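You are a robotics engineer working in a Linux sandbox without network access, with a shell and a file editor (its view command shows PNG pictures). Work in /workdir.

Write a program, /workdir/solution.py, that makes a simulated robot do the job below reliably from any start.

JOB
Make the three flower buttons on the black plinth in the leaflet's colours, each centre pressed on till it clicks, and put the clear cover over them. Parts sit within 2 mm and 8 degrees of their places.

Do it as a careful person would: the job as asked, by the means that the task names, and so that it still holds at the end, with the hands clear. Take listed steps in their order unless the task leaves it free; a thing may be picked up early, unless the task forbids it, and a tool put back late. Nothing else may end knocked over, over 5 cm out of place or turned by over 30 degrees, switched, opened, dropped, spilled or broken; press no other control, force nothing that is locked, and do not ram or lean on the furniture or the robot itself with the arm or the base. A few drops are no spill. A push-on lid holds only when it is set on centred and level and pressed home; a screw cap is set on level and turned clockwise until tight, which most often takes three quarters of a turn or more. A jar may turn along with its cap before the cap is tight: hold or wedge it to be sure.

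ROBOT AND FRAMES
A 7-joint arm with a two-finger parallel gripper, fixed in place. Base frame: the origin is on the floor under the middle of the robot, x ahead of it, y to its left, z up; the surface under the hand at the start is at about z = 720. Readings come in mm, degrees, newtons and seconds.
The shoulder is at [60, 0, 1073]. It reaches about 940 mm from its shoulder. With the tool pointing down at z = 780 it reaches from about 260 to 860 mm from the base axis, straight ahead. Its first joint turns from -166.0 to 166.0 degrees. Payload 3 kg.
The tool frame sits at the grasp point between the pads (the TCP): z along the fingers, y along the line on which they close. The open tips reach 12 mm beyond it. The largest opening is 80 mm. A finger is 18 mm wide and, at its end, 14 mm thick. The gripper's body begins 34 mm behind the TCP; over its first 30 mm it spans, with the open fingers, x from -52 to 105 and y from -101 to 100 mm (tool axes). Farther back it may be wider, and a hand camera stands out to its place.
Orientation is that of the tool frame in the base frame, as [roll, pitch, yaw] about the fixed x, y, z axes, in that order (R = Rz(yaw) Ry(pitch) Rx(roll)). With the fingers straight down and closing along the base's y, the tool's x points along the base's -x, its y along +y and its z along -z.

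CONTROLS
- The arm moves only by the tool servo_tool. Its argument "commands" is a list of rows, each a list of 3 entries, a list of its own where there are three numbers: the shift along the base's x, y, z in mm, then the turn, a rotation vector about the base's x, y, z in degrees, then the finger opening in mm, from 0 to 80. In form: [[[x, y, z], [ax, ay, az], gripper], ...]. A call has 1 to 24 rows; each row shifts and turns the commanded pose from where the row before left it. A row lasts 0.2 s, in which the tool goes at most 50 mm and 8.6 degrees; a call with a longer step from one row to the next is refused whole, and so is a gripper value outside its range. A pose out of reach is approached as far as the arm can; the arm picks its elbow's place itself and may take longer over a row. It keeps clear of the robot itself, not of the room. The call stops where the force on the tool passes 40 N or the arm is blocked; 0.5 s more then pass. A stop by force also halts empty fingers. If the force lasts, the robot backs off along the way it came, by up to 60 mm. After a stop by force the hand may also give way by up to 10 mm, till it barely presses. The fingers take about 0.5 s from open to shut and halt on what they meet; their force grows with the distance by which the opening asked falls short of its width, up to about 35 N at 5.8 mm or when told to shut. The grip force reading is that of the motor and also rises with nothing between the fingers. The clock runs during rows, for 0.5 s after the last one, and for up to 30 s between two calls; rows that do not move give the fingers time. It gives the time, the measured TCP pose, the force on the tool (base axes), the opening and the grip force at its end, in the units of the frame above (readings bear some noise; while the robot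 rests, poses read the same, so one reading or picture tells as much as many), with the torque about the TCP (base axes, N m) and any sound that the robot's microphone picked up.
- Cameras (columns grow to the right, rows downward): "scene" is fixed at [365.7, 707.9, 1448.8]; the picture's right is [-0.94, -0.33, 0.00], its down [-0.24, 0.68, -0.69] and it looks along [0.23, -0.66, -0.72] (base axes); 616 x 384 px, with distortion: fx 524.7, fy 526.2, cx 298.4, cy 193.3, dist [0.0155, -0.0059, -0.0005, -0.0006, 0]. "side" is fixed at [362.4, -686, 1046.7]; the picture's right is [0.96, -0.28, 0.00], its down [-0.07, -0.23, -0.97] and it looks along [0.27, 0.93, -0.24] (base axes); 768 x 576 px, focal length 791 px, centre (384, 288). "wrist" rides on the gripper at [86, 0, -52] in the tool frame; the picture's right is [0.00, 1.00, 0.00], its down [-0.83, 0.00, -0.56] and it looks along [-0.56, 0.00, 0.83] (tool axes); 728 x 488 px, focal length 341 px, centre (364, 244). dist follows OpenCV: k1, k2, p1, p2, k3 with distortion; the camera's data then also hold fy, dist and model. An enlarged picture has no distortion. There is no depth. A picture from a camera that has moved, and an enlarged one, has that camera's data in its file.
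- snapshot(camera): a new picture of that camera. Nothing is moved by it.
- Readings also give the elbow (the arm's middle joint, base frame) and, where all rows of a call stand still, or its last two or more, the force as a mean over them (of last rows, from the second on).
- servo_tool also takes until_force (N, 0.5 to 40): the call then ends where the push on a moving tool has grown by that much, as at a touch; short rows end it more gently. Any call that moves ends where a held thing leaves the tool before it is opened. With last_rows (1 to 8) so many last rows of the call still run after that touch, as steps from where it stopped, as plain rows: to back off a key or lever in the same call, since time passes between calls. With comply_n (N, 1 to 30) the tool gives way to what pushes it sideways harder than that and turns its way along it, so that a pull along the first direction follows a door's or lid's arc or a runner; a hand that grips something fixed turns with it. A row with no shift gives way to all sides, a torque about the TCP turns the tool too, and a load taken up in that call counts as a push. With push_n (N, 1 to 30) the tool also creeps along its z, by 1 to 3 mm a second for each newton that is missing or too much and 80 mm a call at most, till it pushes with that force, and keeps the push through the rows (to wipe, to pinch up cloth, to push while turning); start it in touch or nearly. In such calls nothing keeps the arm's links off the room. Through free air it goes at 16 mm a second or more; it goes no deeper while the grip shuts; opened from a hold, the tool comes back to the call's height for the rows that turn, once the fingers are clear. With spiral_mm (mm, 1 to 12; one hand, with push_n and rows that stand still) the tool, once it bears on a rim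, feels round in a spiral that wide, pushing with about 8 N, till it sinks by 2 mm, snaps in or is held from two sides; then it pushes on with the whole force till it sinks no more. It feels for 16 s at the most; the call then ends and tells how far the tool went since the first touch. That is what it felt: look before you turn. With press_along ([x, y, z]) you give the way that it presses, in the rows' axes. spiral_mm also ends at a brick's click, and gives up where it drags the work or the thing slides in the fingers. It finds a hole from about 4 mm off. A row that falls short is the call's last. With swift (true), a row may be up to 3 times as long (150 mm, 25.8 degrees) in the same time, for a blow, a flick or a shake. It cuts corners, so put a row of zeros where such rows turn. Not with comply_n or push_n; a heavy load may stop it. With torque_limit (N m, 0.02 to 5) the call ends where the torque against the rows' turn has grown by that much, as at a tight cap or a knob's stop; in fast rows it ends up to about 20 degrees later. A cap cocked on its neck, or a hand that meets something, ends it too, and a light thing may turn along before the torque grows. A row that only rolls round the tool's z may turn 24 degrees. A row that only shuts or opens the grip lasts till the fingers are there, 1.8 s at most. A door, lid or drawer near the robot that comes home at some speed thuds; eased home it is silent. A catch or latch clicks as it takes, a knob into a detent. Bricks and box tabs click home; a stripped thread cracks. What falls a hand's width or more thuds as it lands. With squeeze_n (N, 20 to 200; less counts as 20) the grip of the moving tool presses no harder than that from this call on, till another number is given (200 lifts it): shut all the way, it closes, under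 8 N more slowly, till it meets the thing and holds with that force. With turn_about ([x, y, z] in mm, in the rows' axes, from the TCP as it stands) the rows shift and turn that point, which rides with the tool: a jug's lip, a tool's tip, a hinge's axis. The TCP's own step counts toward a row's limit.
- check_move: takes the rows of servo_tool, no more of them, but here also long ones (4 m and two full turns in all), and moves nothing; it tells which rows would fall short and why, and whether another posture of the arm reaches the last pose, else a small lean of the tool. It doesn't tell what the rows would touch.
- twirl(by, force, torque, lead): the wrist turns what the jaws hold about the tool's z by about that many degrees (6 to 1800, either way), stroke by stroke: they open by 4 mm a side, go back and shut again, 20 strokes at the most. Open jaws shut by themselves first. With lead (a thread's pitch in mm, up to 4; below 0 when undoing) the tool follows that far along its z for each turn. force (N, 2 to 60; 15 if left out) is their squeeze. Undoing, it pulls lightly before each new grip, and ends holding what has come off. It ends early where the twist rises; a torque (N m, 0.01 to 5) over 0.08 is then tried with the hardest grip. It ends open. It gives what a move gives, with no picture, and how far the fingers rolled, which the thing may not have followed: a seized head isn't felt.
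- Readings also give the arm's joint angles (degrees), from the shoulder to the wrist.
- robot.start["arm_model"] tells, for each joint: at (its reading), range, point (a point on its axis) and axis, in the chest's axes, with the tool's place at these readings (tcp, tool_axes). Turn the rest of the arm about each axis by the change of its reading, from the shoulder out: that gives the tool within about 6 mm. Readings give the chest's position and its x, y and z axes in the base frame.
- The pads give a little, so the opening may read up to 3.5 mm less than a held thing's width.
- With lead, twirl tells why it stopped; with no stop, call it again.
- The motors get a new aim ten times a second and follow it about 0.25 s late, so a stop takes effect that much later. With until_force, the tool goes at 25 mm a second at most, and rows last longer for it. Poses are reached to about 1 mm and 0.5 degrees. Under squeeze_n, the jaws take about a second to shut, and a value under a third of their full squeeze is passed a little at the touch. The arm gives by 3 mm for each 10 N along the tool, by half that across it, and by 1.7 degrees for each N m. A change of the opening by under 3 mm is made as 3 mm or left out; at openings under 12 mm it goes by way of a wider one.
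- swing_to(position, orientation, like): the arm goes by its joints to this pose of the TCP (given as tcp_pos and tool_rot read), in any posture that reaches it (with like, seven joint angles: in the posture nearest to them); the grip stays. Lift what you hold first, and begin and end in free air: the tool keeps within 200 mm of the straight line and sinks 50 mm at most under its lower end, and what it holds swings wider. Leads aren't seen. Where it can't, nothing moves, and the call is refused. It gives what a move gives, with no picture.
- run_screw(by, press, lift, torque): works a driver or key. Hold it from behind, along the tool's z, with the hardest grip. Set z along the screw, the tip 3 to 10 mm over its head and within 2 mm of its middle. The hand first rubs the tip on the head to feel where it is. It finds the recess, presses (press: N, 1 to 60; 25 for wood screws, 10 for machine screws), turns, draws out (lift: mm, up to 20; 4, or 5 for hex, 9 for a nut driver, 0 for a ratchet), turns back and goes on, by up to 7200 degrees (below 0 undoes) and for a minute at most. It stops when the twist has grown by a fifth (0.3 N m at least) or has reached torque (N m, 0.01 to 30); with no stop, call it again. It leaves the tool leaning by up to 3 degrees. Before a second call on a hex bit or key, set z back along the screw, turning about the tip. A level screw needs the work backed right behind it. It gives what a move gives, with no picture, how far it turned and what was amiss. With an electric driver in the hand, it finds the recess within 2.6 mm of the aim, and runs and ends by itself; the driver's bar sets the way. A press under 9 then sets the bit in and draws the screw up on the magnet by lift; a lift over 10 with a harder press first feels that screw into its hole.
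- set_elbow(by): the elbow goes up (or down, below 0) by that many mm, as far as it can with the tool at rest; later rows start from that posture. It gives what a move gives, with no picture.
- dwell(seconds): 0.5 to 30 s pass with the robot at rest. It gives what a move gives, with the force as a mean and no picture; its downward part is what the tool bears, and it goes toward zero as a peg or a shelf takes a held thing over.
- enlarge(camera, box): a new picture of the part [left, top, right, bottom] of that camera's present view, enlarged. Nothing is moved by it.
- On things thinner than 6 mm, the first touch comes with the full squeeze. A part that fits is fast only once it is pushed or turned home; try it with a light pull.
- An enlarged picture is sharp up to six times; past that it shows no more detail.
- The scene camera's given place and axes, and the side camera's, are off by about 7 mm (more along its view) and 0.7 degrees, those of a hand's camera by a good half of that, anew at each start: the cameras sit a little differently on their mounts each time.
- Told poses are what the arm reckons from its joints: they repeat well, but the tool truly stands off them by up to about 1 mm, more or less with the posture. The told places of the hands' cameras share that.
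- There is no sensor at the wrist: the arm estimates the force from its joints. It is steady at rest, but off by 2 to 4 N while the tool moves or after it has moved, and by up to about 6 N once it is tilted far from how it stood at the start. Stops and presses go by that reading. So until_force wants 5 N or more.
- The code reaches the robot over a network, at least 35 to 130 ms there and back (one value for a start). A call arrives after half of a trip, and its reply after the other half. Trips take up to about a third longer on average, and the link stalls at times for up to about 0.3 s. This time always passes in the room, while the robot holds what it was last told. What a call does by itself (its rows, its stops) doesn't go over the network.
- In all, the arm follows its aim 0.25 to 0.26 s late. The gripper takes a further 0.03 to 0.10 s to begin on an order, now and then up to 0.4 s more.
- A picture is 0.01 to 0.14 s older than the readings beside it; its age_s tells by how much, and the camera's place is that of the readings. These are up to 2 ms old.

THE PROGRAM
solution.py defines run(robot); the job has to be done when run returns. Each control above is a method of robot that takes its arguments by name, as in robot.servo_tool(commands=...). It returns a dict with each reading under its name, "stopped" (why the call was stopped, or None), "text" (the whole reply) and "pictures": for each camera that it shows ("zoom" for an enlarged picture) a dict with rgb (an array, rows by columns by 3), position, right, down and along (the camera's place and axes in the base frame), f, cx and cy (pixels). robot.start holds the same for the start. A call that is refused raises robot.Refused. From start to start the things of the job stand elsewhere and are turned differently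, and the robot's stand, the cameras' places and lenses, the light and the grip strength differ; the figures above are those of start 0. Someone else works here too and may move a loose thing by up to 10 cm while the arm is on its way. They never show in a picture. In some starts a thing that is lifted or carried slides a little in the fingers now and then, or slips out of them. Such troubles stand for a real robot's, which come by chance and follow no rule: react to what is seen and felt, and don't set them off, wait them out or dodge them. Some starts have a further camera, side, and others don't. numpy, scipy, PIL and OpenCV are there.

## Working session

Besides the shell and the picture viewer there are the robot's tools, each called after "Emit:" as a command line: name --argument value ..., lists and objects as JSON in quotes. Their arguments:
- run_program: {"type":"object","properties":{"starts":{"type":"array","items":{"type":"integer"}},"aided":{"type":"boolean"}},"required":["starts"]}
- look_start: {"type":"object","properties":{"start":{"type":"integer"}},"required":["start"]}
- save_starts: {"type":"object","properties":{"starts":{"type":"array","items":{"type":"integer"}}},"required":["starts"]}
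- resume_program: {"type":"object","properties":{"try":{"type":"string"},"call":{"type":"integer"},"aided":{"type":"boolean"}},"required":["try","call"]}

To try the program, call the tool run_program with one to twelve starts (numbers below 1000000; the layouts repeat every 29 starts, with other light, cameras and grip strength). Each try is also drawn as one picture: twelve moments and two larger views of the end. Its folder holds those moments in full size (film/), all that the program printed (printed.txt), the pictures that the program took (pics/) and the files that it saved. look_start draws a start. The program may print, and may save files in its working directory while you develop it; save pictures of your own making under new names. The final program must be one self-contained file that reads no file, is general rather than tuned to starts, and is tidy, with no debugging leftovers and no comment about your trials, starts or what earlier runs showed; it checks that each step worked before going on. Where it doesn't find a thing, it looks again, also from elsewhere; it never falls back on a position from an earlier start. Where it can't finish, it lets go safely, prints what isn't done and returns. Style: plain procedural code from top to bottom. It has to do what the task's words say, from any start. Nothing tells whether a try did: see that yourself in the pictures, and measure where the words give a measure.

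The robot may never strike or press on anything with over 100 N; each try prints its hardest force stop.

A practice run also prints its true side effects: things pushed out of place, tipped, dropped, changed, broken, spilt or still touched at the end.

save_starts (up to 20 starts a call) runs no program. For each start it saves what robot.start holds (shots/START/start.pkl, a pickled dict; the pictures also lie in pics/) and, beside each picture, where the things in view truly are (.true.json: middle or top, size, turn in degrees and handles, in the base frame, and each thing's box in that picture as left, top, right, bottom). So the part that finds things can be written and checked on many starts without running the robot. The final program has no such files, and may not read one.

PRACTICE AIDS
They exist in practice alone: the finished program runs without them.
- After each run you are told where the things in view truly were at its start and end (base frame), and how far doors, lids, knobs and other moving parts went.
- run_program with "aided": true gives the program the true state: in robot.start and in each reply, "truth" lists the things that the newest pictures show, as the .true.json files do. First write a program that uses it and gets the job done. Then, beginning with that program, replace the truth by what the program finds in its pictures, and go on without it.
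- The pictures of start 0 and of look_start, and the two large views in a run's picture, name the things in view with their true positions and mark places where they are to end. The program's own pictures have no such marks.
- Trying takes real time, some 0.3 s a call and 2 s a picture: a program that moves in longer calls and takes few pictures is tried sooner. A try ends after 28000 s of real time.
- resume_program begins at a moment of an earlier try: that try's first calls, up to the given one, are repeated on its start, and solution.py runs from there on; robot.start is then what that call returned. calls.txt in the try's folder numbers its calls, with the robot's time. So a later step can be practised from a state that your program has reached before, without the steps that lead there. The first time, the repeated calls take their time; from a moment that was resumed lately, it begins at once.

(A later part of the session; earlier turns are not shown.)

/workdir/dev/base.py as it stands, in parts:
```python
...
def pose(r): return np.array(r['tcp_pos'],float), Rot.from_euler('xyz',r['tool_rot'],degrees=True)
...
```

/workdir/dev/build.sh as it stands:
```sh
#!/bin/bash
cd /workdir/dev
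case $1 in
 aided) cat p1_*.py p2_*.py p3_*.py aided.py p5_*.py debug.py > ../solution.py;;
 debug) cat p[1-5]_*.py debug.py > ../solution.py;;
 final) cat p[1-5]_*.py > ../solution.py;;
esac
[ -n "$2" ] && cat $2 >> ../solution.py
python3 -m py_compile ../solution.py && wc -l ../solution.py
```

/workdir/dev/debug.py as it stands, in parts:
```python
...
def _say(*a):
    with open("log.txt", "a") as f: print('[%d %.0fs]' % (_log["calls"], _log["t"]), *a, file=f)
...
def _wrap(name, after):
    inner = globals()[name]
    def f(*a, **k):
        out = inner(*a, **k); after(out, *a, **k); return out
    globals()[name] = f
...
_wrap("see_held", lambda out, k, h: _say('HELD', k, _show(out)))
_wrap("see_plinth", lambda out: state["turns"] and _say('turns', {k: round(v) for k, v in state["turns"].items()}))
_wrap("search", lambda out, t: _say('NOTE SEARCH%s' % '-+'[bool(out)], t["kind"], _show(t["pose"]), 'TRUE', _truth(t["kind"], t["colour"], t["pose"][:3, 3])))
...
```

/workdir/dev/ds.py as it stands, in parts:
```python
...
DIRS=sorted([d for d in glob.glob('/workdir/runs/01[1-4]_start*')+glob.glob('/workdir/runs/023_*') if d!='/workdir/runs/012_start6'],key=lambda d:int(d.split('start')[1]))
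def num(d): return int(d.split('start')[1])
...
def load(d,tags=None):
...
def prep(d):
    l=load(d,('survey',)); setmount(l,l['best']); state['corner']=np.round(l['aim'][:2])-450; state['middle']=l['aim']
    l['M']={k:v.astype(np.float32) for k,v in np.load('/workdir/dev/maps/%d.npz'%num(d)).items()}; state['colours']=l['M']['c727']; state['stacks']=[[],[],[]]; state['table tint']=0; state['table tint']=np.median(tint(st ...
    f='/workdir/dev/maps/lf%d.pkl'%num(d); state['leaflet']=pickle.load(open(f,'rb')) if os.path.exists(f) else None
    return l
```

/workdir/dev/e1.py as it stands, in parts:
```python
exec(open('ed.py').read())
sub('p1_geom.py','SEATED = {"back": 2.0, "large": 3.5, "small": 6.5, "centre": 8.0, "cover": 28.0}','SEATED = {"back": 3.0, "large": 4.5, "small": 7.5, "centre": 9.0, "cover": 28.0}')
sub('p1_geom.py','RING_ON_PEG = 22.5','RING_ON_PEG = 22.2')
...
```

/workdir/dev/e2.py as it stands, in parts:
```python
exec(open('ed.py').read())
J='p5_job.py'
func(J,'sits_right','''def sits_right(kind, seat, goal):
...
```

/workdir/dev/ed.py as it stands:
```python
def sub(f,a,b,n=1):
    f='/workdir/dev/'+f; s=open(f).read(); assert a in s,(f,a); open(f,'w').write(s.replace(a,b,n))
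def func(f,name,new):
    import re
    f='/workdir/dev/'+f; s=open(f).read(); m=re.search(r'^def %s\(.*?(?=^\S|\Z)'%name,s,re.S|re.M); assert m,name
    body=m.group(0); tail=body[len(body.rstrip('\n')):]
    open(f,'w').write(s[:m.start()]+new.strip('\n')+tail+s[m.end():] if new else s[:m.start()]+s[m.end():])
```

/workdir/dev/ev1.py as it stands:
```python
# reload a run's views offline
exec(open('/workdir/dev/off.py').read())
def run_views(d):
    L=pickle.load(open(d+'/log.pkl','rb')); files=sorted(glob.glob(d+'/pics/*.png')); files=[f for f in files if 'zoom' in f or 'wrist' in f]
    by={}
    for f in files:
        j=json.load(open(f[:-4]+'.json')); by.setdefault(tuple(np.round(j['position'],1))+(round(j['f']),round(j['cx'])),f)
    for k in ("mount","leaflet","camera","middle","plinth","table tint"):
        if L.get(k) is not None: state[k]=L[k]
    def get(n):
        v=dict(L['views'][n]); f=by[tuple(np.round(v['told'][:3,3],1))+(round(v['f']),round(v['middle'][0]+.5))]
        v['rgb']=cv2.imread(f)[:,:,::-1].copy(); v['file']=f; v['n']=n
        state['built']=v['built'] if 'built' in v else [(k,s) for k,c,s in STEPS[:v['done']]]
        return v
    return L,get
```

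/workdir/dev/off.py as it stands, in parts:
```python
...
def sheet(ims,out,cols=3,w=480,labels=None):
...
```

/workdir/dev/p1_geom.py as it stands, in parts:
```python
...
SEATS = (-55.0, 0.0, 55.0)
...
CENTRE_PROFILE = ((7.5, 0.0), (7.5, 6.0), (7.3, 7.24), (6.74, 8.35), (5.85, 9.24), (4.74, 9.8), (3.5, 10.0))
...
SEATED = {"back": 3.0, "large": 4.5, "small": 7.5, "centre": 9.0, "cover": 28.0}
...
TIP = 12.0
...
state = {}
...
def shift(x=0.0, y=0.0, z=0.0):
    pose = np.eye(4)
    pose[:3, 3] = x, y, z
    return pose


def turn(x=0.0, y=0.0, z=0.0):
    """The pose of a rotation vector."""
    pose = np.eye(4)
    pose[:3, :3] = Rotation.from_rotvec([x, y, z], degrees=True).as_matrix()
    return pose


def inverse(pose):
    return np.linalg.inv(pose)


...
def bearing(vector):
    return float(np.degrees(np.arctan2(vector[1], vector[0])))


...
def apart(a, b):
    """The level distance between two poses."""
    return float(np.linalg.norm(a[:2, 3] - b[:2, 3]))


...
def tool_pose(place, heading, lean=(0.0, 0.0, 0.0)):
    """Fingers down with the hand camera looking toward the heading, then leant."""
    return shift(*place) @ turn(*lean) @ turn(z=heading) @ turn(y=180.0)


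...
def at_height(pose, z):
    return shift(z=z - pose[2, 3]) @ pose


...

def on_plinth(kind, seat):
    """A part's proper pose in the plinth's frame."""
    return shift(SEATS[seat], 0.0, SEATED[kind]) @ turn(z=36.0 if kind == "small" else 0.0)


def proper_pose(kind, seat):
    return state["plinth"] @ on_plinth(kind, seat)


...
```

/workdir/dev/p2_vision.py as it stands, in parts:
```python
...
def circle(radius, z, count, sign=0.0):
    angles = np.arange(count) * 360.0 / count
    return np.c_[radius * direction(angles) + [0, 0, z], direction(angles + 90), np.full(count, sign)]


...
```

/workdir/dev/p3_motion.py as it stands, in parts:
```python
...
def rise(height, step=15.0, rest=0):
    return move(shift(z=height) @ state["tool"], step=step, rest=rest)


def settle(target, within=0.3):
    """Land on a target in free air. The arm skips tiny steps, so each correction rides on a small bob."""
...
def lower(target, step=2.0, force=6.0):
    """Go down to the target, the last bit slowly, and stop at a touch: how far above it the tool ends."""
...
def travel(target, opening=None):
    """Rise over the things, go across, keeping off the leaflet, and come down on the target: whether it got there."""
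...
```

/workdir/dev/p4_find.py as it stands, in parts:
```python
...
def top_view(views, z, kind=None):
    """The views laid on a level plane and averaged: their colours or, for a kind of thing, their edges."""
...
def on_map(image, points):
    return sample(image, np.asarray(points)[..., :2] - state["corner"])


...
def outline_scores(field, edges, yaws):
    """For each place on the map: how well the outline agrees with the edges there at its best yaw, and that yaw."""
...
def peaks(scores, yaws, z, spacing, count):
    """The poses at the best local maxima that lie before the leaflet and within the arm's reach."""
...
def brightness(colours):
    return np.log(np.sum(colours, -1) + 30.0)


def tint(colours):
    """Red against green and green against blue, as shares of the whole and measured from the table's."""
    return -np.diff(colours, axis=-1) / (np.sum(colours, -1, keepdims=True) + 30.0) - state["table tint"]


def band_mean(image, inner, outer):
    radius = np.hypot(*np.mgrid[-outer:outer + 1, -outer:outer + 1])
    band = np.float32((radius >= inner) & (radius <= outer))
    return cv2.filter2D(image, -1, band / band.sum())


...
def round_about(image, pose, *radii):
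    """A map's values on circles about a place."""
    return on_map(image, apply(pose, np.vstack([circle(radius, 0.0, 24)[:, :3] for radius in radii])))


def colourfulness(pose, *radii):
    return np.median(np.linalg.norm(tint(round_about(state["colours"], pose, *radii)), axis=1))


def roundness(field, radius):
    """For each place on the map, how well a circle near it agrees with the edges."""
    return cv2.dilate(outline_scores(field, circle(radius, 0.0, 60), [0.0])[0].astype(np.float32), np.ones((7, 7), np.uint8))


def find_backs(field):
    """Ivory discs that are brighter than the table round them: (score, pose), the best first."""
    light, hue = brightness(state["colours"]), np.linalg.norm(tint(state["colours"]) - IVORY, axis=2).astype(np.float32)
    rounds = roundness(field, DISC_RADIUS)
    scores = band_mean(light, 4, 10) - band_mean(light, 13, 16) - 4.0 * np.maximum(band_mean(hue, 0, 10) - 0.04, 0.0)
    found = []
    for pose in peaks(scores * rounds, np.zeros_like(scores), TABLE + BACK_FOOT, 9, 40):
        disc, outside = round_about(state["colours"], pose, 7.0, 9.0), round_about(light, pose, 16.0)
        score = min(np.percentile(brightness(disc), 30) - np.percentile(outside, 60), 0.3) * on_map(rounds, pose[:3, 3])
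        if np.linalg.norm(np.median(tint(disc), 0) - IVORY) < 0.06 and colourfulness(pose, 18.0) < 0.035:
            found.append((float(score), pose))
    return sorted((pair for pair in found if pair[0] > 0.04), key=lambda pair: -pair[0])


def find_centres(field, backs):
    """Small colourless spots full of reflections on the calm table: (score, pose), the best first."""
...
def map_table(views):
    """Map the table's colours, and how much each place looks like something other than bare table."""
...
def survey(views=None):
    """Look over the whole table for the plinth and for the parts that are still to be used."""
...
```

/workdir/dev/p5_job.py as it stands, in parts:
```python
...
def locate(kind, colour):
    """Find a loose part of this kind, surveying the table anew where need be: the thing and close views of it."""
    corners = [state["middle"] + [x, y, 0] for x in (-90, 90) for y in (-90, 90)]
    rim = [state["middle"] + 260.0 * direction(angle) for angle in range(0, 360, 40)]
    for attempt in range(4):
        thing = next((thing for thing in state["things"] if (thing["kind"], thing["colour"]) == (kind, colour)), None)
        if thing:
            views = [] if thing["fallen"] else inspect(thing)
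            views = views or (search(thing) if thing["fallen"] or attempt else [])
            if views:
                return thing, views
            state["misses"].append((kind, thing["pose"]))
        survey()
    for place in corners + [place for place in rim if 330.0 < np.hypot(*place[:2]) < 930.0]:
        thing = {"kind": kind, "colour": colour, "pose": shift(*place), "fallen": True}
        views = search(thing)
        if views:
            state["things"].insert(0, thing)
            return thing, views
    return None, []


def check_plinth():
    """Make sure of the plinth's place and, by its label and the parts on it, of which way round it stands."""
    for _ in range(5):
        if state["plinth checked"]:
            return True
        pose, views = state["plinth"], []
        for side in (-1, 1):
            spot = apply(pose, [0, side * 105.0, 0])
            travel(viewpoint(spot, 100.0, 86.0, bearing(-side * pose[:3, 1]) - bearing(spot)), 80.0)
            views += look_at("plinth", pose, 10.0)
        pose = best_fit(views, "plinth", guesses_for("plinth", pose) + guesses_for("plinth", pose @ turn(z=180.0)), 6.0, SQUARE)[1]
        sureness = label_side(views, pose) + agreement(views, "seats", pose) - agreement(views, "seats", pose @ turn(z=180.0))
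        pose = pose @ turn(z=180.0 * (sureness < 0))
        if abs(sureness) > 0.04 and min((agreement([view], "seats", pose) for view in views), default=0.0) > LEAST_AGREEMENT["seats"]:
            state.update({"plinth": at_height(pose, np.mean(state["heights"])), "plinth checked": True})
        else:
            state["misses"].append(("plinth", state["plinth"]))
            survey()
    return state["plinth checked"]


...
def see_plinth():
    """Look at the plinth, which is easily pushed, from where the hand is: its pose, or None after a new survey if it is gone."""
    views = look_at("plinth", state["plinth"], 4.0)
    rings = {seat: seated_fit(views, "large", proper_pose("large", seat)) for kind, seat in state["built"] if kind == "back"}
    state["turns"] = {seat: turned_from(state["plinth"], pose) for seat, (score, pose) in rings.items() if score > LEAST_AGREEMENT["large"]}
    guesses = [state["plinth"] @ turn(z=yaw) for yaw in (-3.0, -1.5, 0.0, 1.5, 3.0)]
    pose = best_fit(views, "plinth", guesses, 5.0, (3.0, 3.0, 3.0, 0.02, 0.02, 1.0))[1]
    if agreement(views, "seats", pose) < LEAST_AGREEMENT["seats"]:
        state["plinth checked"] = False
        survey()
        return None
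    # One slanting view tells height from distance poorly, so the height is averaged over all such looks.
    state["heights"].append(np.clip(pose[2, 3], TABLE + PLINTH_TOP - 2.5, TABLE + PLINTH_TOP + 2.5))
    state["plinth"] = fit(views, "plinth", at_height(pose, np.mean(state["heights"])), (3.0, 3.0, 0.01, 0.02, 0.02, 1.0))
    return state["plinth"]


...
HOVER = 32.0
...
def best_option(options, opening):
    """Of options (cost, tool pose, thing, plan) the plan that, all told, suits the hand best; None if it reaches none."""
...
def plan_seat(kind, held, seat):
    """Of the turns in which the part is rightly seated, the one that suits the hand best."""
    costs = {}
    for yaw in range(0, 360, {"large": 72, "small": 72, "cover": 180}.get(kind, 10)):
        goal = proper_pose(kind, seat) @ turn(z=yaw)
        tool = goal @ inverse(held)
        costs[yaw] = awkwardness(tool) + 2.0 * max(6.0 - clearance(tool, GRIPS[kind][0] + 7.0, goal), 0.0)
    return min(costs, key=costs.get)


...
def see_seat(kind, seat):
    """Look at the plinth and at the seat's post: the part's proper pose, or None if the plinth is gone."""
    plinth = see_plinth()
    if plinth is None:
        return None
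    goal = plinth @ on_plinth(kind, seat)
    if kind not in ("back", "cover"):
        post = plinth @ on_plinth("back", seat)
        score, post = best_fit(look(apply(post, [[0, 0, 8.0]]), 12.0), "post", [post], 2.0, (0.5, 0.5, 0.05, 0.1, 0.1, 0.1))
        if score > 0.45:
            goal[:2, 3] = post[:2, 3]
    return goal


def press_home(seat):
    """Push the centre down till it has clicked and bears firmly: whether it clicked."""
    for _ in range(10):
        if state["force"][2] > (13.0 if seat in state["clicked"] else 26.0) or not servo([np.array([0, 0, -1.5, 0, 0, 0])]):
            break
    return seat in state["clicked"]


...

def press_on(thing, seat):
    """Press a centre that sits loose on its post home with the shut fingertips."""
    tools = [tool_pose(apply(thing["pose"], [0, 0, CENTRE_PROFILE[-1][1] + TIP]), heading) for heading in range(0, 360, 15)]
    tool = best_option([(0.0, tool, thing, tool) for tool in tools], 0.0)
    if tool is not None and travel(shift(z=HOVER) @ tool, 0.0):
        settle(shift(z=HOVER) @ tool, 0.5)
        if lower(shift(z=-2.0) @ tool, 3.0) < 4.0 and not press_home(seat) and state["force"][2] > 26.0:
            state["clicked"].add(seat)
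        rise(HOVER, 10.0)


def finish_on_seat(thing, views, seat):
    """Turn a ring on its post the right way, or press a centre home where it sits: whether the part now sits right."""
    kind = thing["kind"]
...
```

```bash
cd /workdir/dev; cat > e3.py <<'E'
exec(open('ed.py').read())
sub('p5_job.py','''    state["plinth"] = fit(views, "plinth", at_height(pose, np.mean(state["heights"])), (3.0, 3.0, 0.01, 0.02, 0.02, 1.0))
    return state["plinth"]
''','''    stand_plinth(fit(views, "plinth", at_height(pose, np.mean(state["heights"])), (3.0, 3.0, 0.01, 0.02, 0.02, 1.0)))
    return True
''')
sub('p5_job.py','''        survey()
        return None
    # One slanting view tells height from distance poorly, so the height is averaged over all such looks.
''','''        survey()
        return False
''')
sub('p5_job.py','''from where the hand is: its pose, or None after a new survey if it is gone."""''','''from where the hand is: whether it is still there. If not, survey anew."""''')
sub('p5_job.py','''            state.update({"plinth": at_height(pose, np.mean(state["heights"])), "plinth checked": True})''','''            stand_plinth(pose)''')
sub('p5_job.py','''def check_plinth():''','''def stand_plinth(pose):
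    """Note where the plinth stands. One slanting view tells height from distance poorly, so its height is the mean of all."""
    state["plinth"] = shift(*pose[:2, 3], np.mean(state["heights"])) @ turn(z=bearing(pose[:3, 0]))
    state["plinth checked"] = True


def check_plinth():''')
sub('p5_job.py','''    plinth = see_plinth()
    if plinth is None:
        return None
    goal = plinth @ on_plinth(kind, seat)
    if kind not in ("back", "cover"):
        post = plinth @ on_plinth("back", seat)
''','''    if not see_plinth():
        return None
    goal, post = proper_pose(kind, seat), proper_pose("back", seat)
    if kind not in ("back", "cover"):
''')
sub('p5_job.py','''    plinth = see_plinth()
    if plinth is None:
        return False
''','''    if not see_plinth():
        return False
''')
sub('p5_job.py','plinth @ on_plinth(kind, seat)','proper_pose(kind, seat)')
sub('p1_geom.py','''def on_plinth(kind, seat):
    """A part's proper pose in the plinth's frame."""
    return shift(SEATS[seat], 0.0, SEATED[kind]) @ turn(z=36.0 if kind == "small" else 0.0)


def proper_pose(kind, seat):
    return state["plinth"] @ on_plinth(kind, seat)
''','''def proper_pose(kind, seat):
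    return state["plinth"] @ shift(SEATS[seat], 0.0, SEATED[kind]) @ turn(z=36.0 if kind == "small" else 0.0)
''')
func('p5_job.py','press_on','''def press_on(thing, seat):
    """Press a centre that sits loose on its post home with the shut fingertips. One that bears the push at its seat is home already."""
    over = CENTRE_PROFILE[-1][1] + TIP
    tools = [tool_pose(thing["pose"][:3, 3] + [0, 0, over], heading) for heading in range(0, 360, 15)]
    tool = best_option([(0.0, tool, thing, tool) for tool in tools], 0.0)
    if tool is not None and travel(shift(z=HOVER) @ tool, 0.0):
        settle(shift(z=HOVER) @ tool, 0.5)
        if lower(shift(z=-2.0) @ tool, 3.0) < 4.0:
            press_home(seat)
        if state["force"][2] > 26.0 and state["tool"][2, 3] - over < proper_pose("centre", seat)[2, 3] + 1.0:
            state["clicked"].add(seat)
        rise(HOVER, 10.0)
''')
E
python3 e3.py; grep -n "on_plinth" p*.py debug.py; cat >> off.py <<'E'
def on_plinth(kind, seat): return shift(SEATS[seat], 0.0, SEATED[kind]) @ turn(z=36.0 if kind == "small" else 0.0)
E
python3 - <<'E'
exec(open('/workdir/dev/ed.py').read())
sub('debug.py','''_wrap("see_plinth", lambda out: state["turns"] and _say(''','''_wrap("see_plinth", lambda out: _say('z %.1f %.1f' % (state["heights"][-1], state["plinth"][2, 3])) or state["turns"] and _say(''')
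E
./build.sh debug; grep "SURVEY\|INSP\|SEARCH" ../runs/037_start61/log.txt ../runs/036_start69/log.txt ../runs/036_start61/log.txt | cut -c1-210 | sed 's/^..\/runs\///; s/log.txt://; s/, /,/g'
```

```text
1923 ../solution.py
037_start61/[13 17s] SURVEY plinth [697.98 103.07 747.11] yaw 89.5 tilt 0.0 False [('b',592,-21),('b',596,31),('b',844,-323),('lo',714,325),('lp',790,329),('lg',639,321),('sw',
037_start61/[59 98s] NOTE INSP-back
037_start61/[73 118s] SURVEY plinth [697.07 101.97 748.72] yaw -90.7 tilt 0.0 True [('b',607,291),('lo',714,324),('lp',790,329),('lg',640,320),('sw',794,258),('sy',643,250),('s
037_start61/[75 136s] NOTE INSP-back
037_start61/[102 210s] NOTE SEARCH- back [607. 291. 729.] yaw 0.0 tilt 0.0 TRUE [([699.0,157.0,751.0],-28.0,0)]
037_start61/[117 239s] SURVEY plinth [697.07 101.97 748.72] yaw -90.7 tilt 0.0 True [('b',607,302),('lo',714,325),('lp',789,329),('lg',639,321),('sw',794,259),('sy',643,250),('
037_start61/[119 256s] NOTE INSP-back
037_start61/[146 331s] NOTE SEARCH- back [607. 302. 729.] yaw 0.0 tilt 0.0 TRUE [([699.0,157.0,751.0],-28.0,0)]
037_start61/[161 358s] SURVEY plinth [697.07 101.97 748.72] yaw -90.7 tilt 0.0 True [('b',697,-130),('lo',714,325),('lp',790,329),('lg',639,320),('sw',794,258),('sy',643,250),(
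036_start69/[13 18s] SURVEY plinth [466.56 -66.12 747.74] yaw 90.4 tilt 0.6 False [('b',524,-207),('b',683,-171),('b',648,13),('lo',607,189),('lp',667,143),('lg',548,235),('sw'
036_start69/[26 60s] NOTE INSP-back
036_start69/[40 80s] SURVEY plinth [466.7  -65.83 747.08] yaw 90.3 tilt 0.7 True [('b',574,-232),('b',683,-170),('b',648,13),('lo',607,189),('lp',667,143),('lg',548,234),('sw',
036_start69/[249 392s] NOTE SEARCH+ small [466.97 -11.11 754.44] yaw 63.4 tilt 0.0 TRUE [([466.0,-11.0,754.0],-152.0,0)]
036_start69/[270 461s] NOTE SEARCH+ small [466.55 -11.21 754.38] yaw 57.8 tilt 0.1 TRUE [([465.0,-12.0,754.0],-158.0,0)]
036_start69/[342 584s] NOTE SEARCH+ large [466.72 -11.33 751.39] yaw 23.7 tilt 0.1 TRUE [([465.0,-11.0,751.0],168.0,0)]
036_start69/[363 645s] NOTE SEARCH+ large [466.92 -11.66 751.76] yaw 18.3 tilt 0.1 TRUE [([465.0,-11.0,751.0],162.0,0)]
036_start69/[392 707s] NOTE SEARCH+ centre [657.97 -68.5  720.05] yaw 1.4 tilt 6.7 TRUE [([657.0,-69.0,725.0],130.0,0)]
036_start61/[13 17s] SURVEY plinth [698.38 103.17 746.54] yaw 89.3 tilt 1.1 False [('b',592,-21),('b',596,31),('b',607,287),('lo',714,325),('lp',790,329),('lg',639,320),('sw',
036_start61/[61 103s] NOTE INSP-back
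036_start61/[75 123s] SURVEY plinth [697.74 103.43 747.88] yaw -91.6 tilt 1.3 True [('b',697,-130),('lo',714,324),('lp',790,329),('lg',640,320),('sw',794,259),('sy',643,250),('
```

```bash
cd /workdir/dev; cat > q6.py <<'E'
exec(open('/workdir/dev/ev1.py').read())
import re
def surveys(d):
    L,get=run_views(d); out=[]; state['corner']=np.round(state['middle'][:2])-450
    for m in re.finditer(r'\[(\d+) \d+s\] SURVEY',open(d+'/log.txt').read()):
        c=int(m[1]); ns=[n for n in sorted(L['views']) if c-14<=n<=c and abs(L['views'][n]['f']-L['views'][min(L['views'])]['f'])<1 and L['views'][n]['told'][2,3]>960]
        V=[get(n) for n in ns]
        for v in V: v['pose']=v['told']@state['mount']; v['tool']=v['told']@inverse(state['camera'])
        out.append((c,V))
    return out
if __name__=='__main__':
    ims=[];labs=[]
    for d,p in (('037_start61',(697,-130)),('036_start69',(574,-232))):
        for c,V in surveys('/workdir/runs/'+d):
            map_table(V); B=find_backs(top_view(V,TABLE+BACK_FOOT,'back'))
            print(d,c,len(V),[('%.2f'%s,*np.round(P[:2,3]).astype(int).tolist()) for s,P in B[:7]])
            for q in [p]+[P[:2,3] for s,P in B[:5]]:
                ims.append(cv2.getRectSubPix(state['colours'].astype(np.uint8),(70,70),tuple((np.array(q)-state['corner']).tolist()))); labs.append('%d %d,%d'%(c,*q))
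            while len(ims)%6: ims.append(ims[-1]*0); labs.append('')
    sheet(ims,'m.png',12,140,labs)
E
python3 q6.py
```

```text
037_start61 13 6 [('0.29', 592, -21), ('0.28', 596, 31), ('0.12', 844, -323), ('0.08', 607, 300), ('0.04', 698, -131), ('0.04', 763, -244)]
037_start61 73 7 [('0.11', 847, -324), ('0.10', 706, 94), ('0.08', 607, 291), ('0.08', 697, -130), ('0.07', 704, 110), ('0.06', 704, 171), ('0.05', 707, 156)]
037_start61 117 6 [('0.11', 846, -324), ('0.09', 607, 291), ('0.08', 607, 302), ('0.05', 698, -131)]
037_start61 161 7 [('0.10', 706, 95), ('0.08', 697, -130), ('0.08', 704, 110), ('0.07', 607, 291), ('0.07', 608, 278), ('0.06', 704, 171), ('0.04', 789, -220)]
036_start69 13 6 [('0.26', 524, -207), ('0.24', 683, -171), ('0.17', 648, 13), ('0.08', 497, 149), ('0.06', 500, 228), ('0.06', 801, -431)]
036_start69 40 7 [('0.28', 574, -232), ('0.24', 683, -170), ('0.13', 648, 13), ('0.07', 500, 227), ('0.07', 537, 119), ('0.05', 497, 149)]
```

View /workdir/dev/m.png

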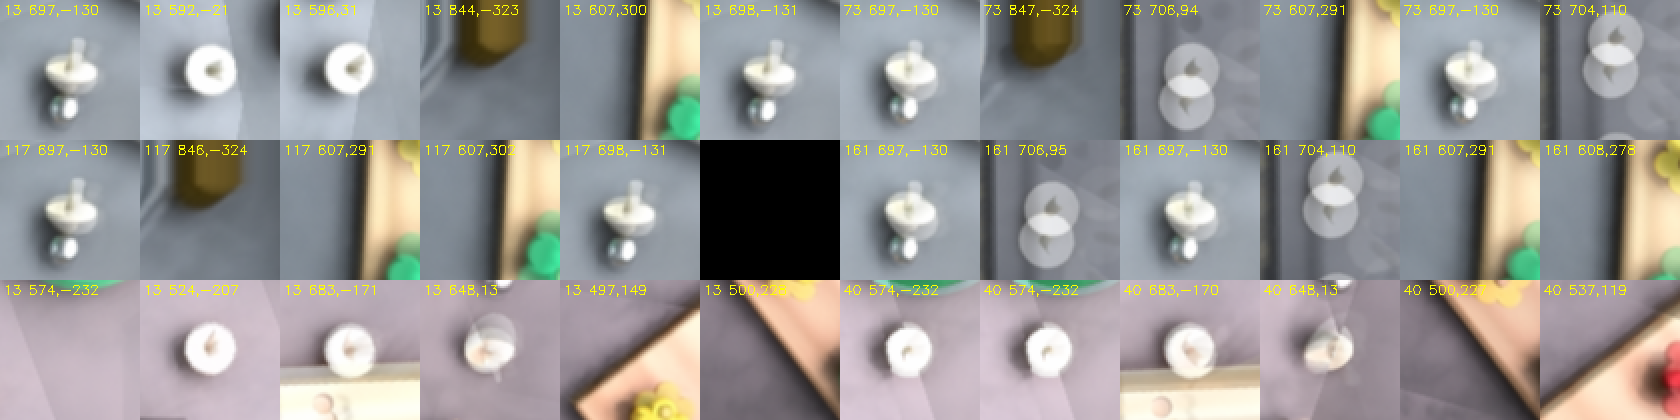

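```bash
cd /workdir/dev; cat > e3.py <<'E'
exec(open('ed.py').read())
func('p4_find.py','roundness','''def roundness(field, radius):
    """For each place on the map, how well a circle near it agrees with the edges."""
    return cv2.dilate(np.float32(outline_scores(field, circle(radius, 0.0, 60), [0.0])[0].clip(0.0)), np.ones((7, 7), np.uint8))
''')
E
python3 e3.py; cat > q7.py <<'E'
exec(open('/workdir/dev/ds.py').read())
for d in DIRS:
    l=prep(d); s='%3d'%num(d); B=find_backs(l['M']['e729']); C=find_centres(l['M']['e725'],[p for _,p in B[:3]])
    for kind,f in (('back',B),('centre',C)):
        T=[t for t in l['T'] if t['name']=='button '+kind]; s+=' | '
        for i,(sc,P) in enumerate(f[:5]):
            e=min(np.hypot(*(P[:2,3]-t['centre'][:2])) for t in T)
            s+=('%.2f '%sc if e<8 else 'F%.2f '%sc)
    print(s)
E
python3 q7.py; python3 q6.py
```

```text
  0 | 0.29 0.29 0.29 F0.04  | 0.21 0.17 0.13 
  1 | 0.30 0.28 0.26 F0.05  | 0.21 0.14 0.14 F0.04 F0.03 
  2 | 0.29 0.26 0.26 F0.05 F0.04  | 0.15 0.09 0.09 
  3 | 0.30 0.29 0.10 F0.06  | 0.19 0.16 0.16 F0.06 
  4 | 0.29 0.28 0.27 F0.04  | 0.15 0.14 0.12 
  5 | 0.30 0.29 0.29 F0.08 F0.05  | 0.10 0.09 0.07 
  6 | 0.26 0.26 0.26 F0.11 F0.04  | 0.11 0.08 0.08 F0.06 
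  7 | 0.29 0.28 0.28 F0.07  | 0.17 0.15 0.09 
  8 | 0.29 0.29 0.29  | F0.19 0.16 0.12 
  9 | 0.29 0.29 0.28  | 0.17 0.14 0.13 
 10 | 0.30 0.27 0.27 F0.04  | 0.30 0.21 0.21 F0.07 F0.05 
 11 | 0.25 0.20 0.16  | 0.10 0.09 0.07 
 12 | 0.29 0.29 0.29 F0.05 F0.04  | 0.15 0.13 0.12 
 13 | 0.29 0.28 0.27  | 0.13 0.11 0.11 
 14 | 0.30 0.29 0.28 F0.04 F0.04  | 0.34 0.18 0.15 
 15 | 0.26 0.25 0.25 F0.04 F0.04  | 0.15 0.13 0.11 F0.06 
 16 | 0.29 0.29 0.26  | 0.14 0.13 0.13 
 17 | 0.29 0.29 0.28 F0.04 F0.04  | 0.18 0.13 0.10 F0.04 
 18 | 0.27 0.24 0.23 F0.10 F0.09  | 0.24 0.16 0.13 F0.07 F0.05 
 19 | 0.29 0.29 0.29 F0.05 F0.04  | 0.13 0.12 0.10 
 20 | 0.30 0.29 0.27 F0.04  | 0.20 0.17 0.15 
 21 | 0.30 0.29 0.29 F0.04  | 0.15 0.13 0.13 
 22 | 0.29 0.28 0.28  | 0.15 0.13 0.12 
 23 | 0.29 0.27 0.25 F0.09 F0.05  | 0.20 0.17 0.15 F0.03 
 24 | 0.30 0.29 0.28 F0.06 F0.06  | 0.18 0.16 0.12 F0.05 
 25 | 0.30 0.29 0.26 F0.06 F0.04  | 0.33 0.19 0.16 F0.05 F0.05 
 26 | 0.28 0.27 0.26 F0.05  | 0.14 0.13 0.10 
 27 | 0.30 0.29 0.27 F0.05  | 0.30 0.23 0.16 F0.04 
 28 | 0.29 0.27 0.27 F0.06 F0.06  | 0.23 0.15 0.11 F0.03 
325 | 0.29 0.28 0.26 F0.05 F0.05  | 0.15 0.12 0.09 
037_start61 13 6 [('0.29', 592, -21), ('0.28', 596, 31), ('0.04', 698, -131), ('0.04', 763, -244)]
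037_start61 73 7 [('0.10', 706, 94), ('0.08', 697, -130), ('0.07', 704, 110), ('0.06', 704, 171), ('0.05', 707, 156), ('0.04', 789, -220)]
037_start61 117 6 [('0.05', 698, -131)]
037_start61 161 7 [('0.10', 706, 95), ('0.08', 697, -130), ('0.08', 704, 110), ('0.06', 704, 171), ('0.04', 789, -220), ('0.04', 707, 156)]
036_start69 13 6 [('0.26', 524, -207), ('0.24', 683, -171), ('0.17', 648, 13)]
036_start69 40 7 [('0.28', 574, -232), ('0.24', 683, -170), ('0.13', 648, 13)]
```

```bash
cd /workdir/dev; cat > q8.py <<'E'
exec(open('/workdir/dev/ds.py').read())
src=open('q6.py').read().split("if __name__")[0].split('\n',1)[1]; exec(open('ev1.py').read().split('\n',2)[2]); exec(src)
def feats(field):
    light, hue = brightness(state["colours"]), np.linalg.norm(tint(state["colours"]) - IVORY, axis=2).astype(np.float32)
    rounds = roundness(field, DISC_RADIUS)
    scores = band_mean(light, 4, 10) - band_mean(light, 13, 16) - 4.0 * np.maximum(band_mean(hue, 0, 10) - 0.04, 0.0)
    out=[]
    for pose in peaks(scores * (rounds+0.2), np.zeros_like(scores), TABLE + BACK_FOOT, 9, 40):
        disc = round_about(state["colours"], pose, 7.0, 9.0)
        if np.linalg.norm(np.median(tint(disc), 0) - IVORY) < 0.06 and colourfulness(pose, 18.0) < 0.035:
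            out.append(dict(p=pose[:2,3],r=float(on_map(rounds,pose[:3,3])),L={k:round_about(light,pose,float(k)) for k in (3,5,7,9,16,18)},im=cv2.getRectSubPix(state['colours'].astype(np.uint8),(60,60),tuple((pose[:2,3]-state['corner']).tolist()))))
    return out
A=[]
for d in DIRS:
    l=prep(d); T=[t for t in l['T'] if t['name']=='button back']
    for f in feats(l['M']['e729']):
        t=min(T,key=lambda t:np.hypot(*(f['p']-t['centre'][:2]))); f.update(n=num(d),true=np.hypot(*(f['p']-t['centre'][:2]))<8,tip=t.get('tilt',0)>10); A.append(f)
for d,tips,ups in (('037_start61',[(697,-130)],[(592,-21),(596,31)]),('036_start69',[(648,13)],[(524,-207),(574,-232),(683,-171)])):
    for c,V in surveys('/workdir/runs/'+d):
        map_table(V)
        for f in feats(top_view(V,TABLE+BACK_FOOT,'back')):
            if apart(shift(*f['p'],0),state['plinth'])<90: continue
            tip=min(np.hypot(*(f['p']-t)) for t in tips)<8; f.update(n=1000+c,true=tip or min(np.hypot(*(f['p']-t)) for t in ups)<8,tip=tip); A.append(f)
pickle.dump(A,open('backs.pkl','wb'))
E
python3 q8.py; cat > q9.py <<'E'
exec(open('/workdir/dev/off.py').read())
A=pickle.load(open('backs.pkl','rb'))
def c(f,rs,p,ro=16,po=60): return np.percentile(np.r_[tuple(f['L'][k] for k in rs)],p)-np.percentile(f['L'][ro],po)
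V={'old':lambda f:min(c(f,(7,9),30),.3)*f['r'],'a':lambda f:min(c(f,(5,7),30),.3)*(f['r']+.2),'b':lambda f:min(c(f,(3,5,7),30),.3)*(f['r']+.2),'c':lambda f:min(c(f,(5,7,9),40),.3)*(f['r']+.2),'d':lambda f:min(c(f,(5,7),30,16,75),.3)*(f['r']+.2),'e':lambda f:min(c(f,(5,7),40,18,75),.3)*(f['r']+.4)}
for n,g in V.items():
    print(n,'tipped',np.sort([g(f) for f in A if f['true'] and f['tip']]),'up min %.2f'%min(g(f) for f in A if f['true'] and not f['tip']),'false',np.sort([g(f) for f in A if not f['true']])[::-1][[0,1,2,3,5,10,20,40]])
F=sorted([f for f in A if not f['true']],key=lambda f:-V['d'](f))[:24]
sheet([f['im'] for f in F],'m.png',12,120,['%d %.2f'%(f['n'],V['d'](f)) for f in F])
E
python3 q9.py
```

```text
old tipped [0.04 0.05 0.08 0.08 0.1  0.13 0.17 0.2 ] up min 0.16 false [0.1  0.09 0.09 0.08 0.07 0.06 0.05 0.04]
a tipped [0.13 0.15 0.16 0.17 0.18 0.2  0.24 0.26] up min 0.20 false [0.25 0.24 0.17 0.16 0.15 0.12 0.1  0.09]
b tipped [0.12 0.13 0.15 0.16 0.16 0.2  0.22 0.26] up min 0.14 false [0.25 0.24 0.24 0.22 0.18 0.14 0.12 0.1 ]
c tipped [0.12 0.13 0.16 0.17 0.18 0.2  0.24 0.26] up min 0.20 false [0.25 0.16 0.16 0.15 0.14 0.12 0.1  0.09]
d tipped [0.11 0.13 0.16 0.16 0.18 0.2  0.2  0.26] up min 0.17 false [0.25 0.2  0.11 0.11 0.09 0.07 0.05 0.04]
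e tipped [0.21 0.21 0.22 0.24 0.24 0.26 0.3  0.32] up min 0.20 false [0.31 0.3  0.21 0.19 0.17 0.14 0.11 0.08]
```

View /workdir/dev/m.png

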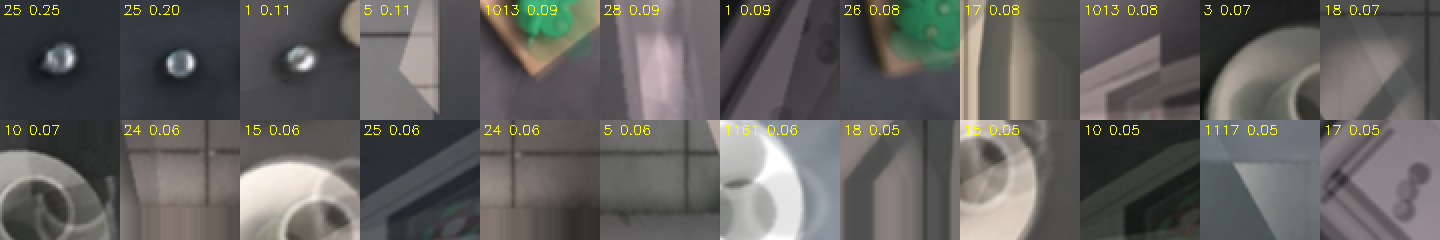

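```bash
cd /workdir/dev; python3 - <<'E'
s=open('q9.py').read()
import re
s=re.sub(r"V=\{.*\n","V={'d':lambda f:min(c(f,(5,7,9),30,16,75),.3)*(f['r']+.2),'e':lambda f:min(c(f,(7,9),45,16,75),.3)*(f['r']+.2),'f':lambda f:min(c(f,(9,),50,16,75),.3)*(f['r']+.2),'g':lambda f:min(c(f,(9,),55,16,80),.3)*(f['r']+.2),'h':lambda f:min(min(c(f,(9,),60,16,75),c(f,(5,7),30,16,75)),.3)*(f['r']+.2),'i':lambda f:min(c(f,(7,9),50,16,80),.3)*(f['r']+.1)}\n",s)
open('q9.py','w').write(s)
E
python3 q9.py
```

```text
d tipped [0.08 0.09 0.12 0.14 0.16 0.19 0.19 0.26] up min 0.18 false [0.11 0.11 0.09 0.07 0.06 0.05 0.04 0.03]
e tipped [0.09 0.1  0.14 0.15 0.16 0.2  0.21 0.26] up min 0.18 false [0.11 0.11 0.09 0.08 0.07 0.06 0.05 0.04]
f tipped [0.06 0.06 0.1  0.11 0.16 0.2  0.21 0.26] up min 0.18 false [0.1  0.08 0.07 0.07 0.06 0.05 0.04 0.03]
g tipped [0.06 0.07 0.11 0.11 0.16 0.2  0.21 0.26] up min 0.17 false [0.07 0.07 0.06 0.06 0.05 0.04 0.03 0.02]
h tipped [0.08 0.09 0.12 0.12 0.16 0.2  0.2  0.26] up min 0.17 false [0.11 0.09 0.08 0.07 0.06 0.06 0.05 0.04]
i tipped [0.08 0.09 0.12 0.13 0.13 0.17 0.19 0.23] up min 0.16 false [0.12 0.06 0.06 0.06 0.05 0.04 0.03 0.02]
```

```bash
cd /workdir/dev; cat > e3.py <<'E'
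exec(open('ed.py').read())
func('p4_find.py','find_backs','''def find_backs(field):
    """Ivory discs, upright or tipped, that are brighter than the table round them: (score, pose), the best first."""
    light, hue = brightness(state["colours"]), np.linalg.norm(tint(state["colours"]) - IVORY, axis=2).astype(np.float32)
    rounds = roundness(field, DISC_RADIUS) + 0.1
    scores = band_mean(light, 4, 10) - band_mean(light, 13, 16) - 4.0 * np.maximum(band_mean(hue, 0, 10) - 0.04, 0.0)
    found = []
    for pose in peaks(scores * (rounds + 0.1), np.zeros_like(scores), TABLE + BACK_FOOT, 9, 40):
        disc, outside = round_about(state["colours"], pose, 7.0, 9.0), round_about(light, pose, 16.0)
        score = min(np.median(brightness(disc)) - np.percentile(outside, 80), 0.3) * on_map(rounds, pose[:3, 3])
        if np.linalg.norm(np.median(tint(disc), 0) - IVORY) < 0.06 and colourfulness(pose, 18.0) < 0.035:
            found.append((float(score), pose))
    return sorted((pair for pair in found if pair[0] > 0.03), key=lambda pair: -pair[0])
''')
sub('p5_job.py','''    for attempt in range(4):
        thing = next(''','''    for attempt in range(6):
        thing = next(''')
E
python3 e3.py; python3 q7.py | cut -d'|' -f1,2 | paste - - -; ./build.sh debug
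```

```text
  0 | 0.32 0.32 0.32  	  1 | 0.33 0.31 0.29  	  2 | 0.31 0.29 0.29 F0.04  
  3 | 0.33 0.32 0.13 F0.05  	  4 | 0.32 0.31 0.30  	  5 | 0.33 0.32 0.32 F0.06 F0.04  
  6 | 0.29 0.26 0.23  	  7 | 0.32 0.31 0.31  	  8 | 0.32 0.32 0.32  
  9 | 0.32 0.32 0.31  	 10 | 0.33 0.30 0.30 F0.05  	 11 | 0.27 0.23 0.16 F0.03  
 12 | 0.32 0.32 0.31  	 13 | 0.32 0.31 0.30  	 14 | 0.33 0.32 0.31  
 15 | 0.29 0.28 0.28 F0.05 F0.03  	 16 | 0.32 0.32 0.29  	 17 | 0.32 0.32 0.31  
 18 | 0.30 0.27 0.26  	 19 | 0.32 0.32 0.31  	 20 | 0.33 0.32 0.30  
 21 | 0.33 0.32 0.32  	 22 | 0.32 0.31 0.31  	 23 | 0.32 0.30 0.28 F0.04  
 24 | 0.33 0.32 0.31 F0.06  	 25 | 0.33 0.32 0.29 F0.13 F0.03  	 26 | 0.31 0.30 0.29 F0.04 F0.03  
 27 | 0.33 0.32 0.30  	 28 | 0.32 0.30 0.30 F0.04  	325 | 0.32 0.31 0.29  
1923 ../solution.py
```

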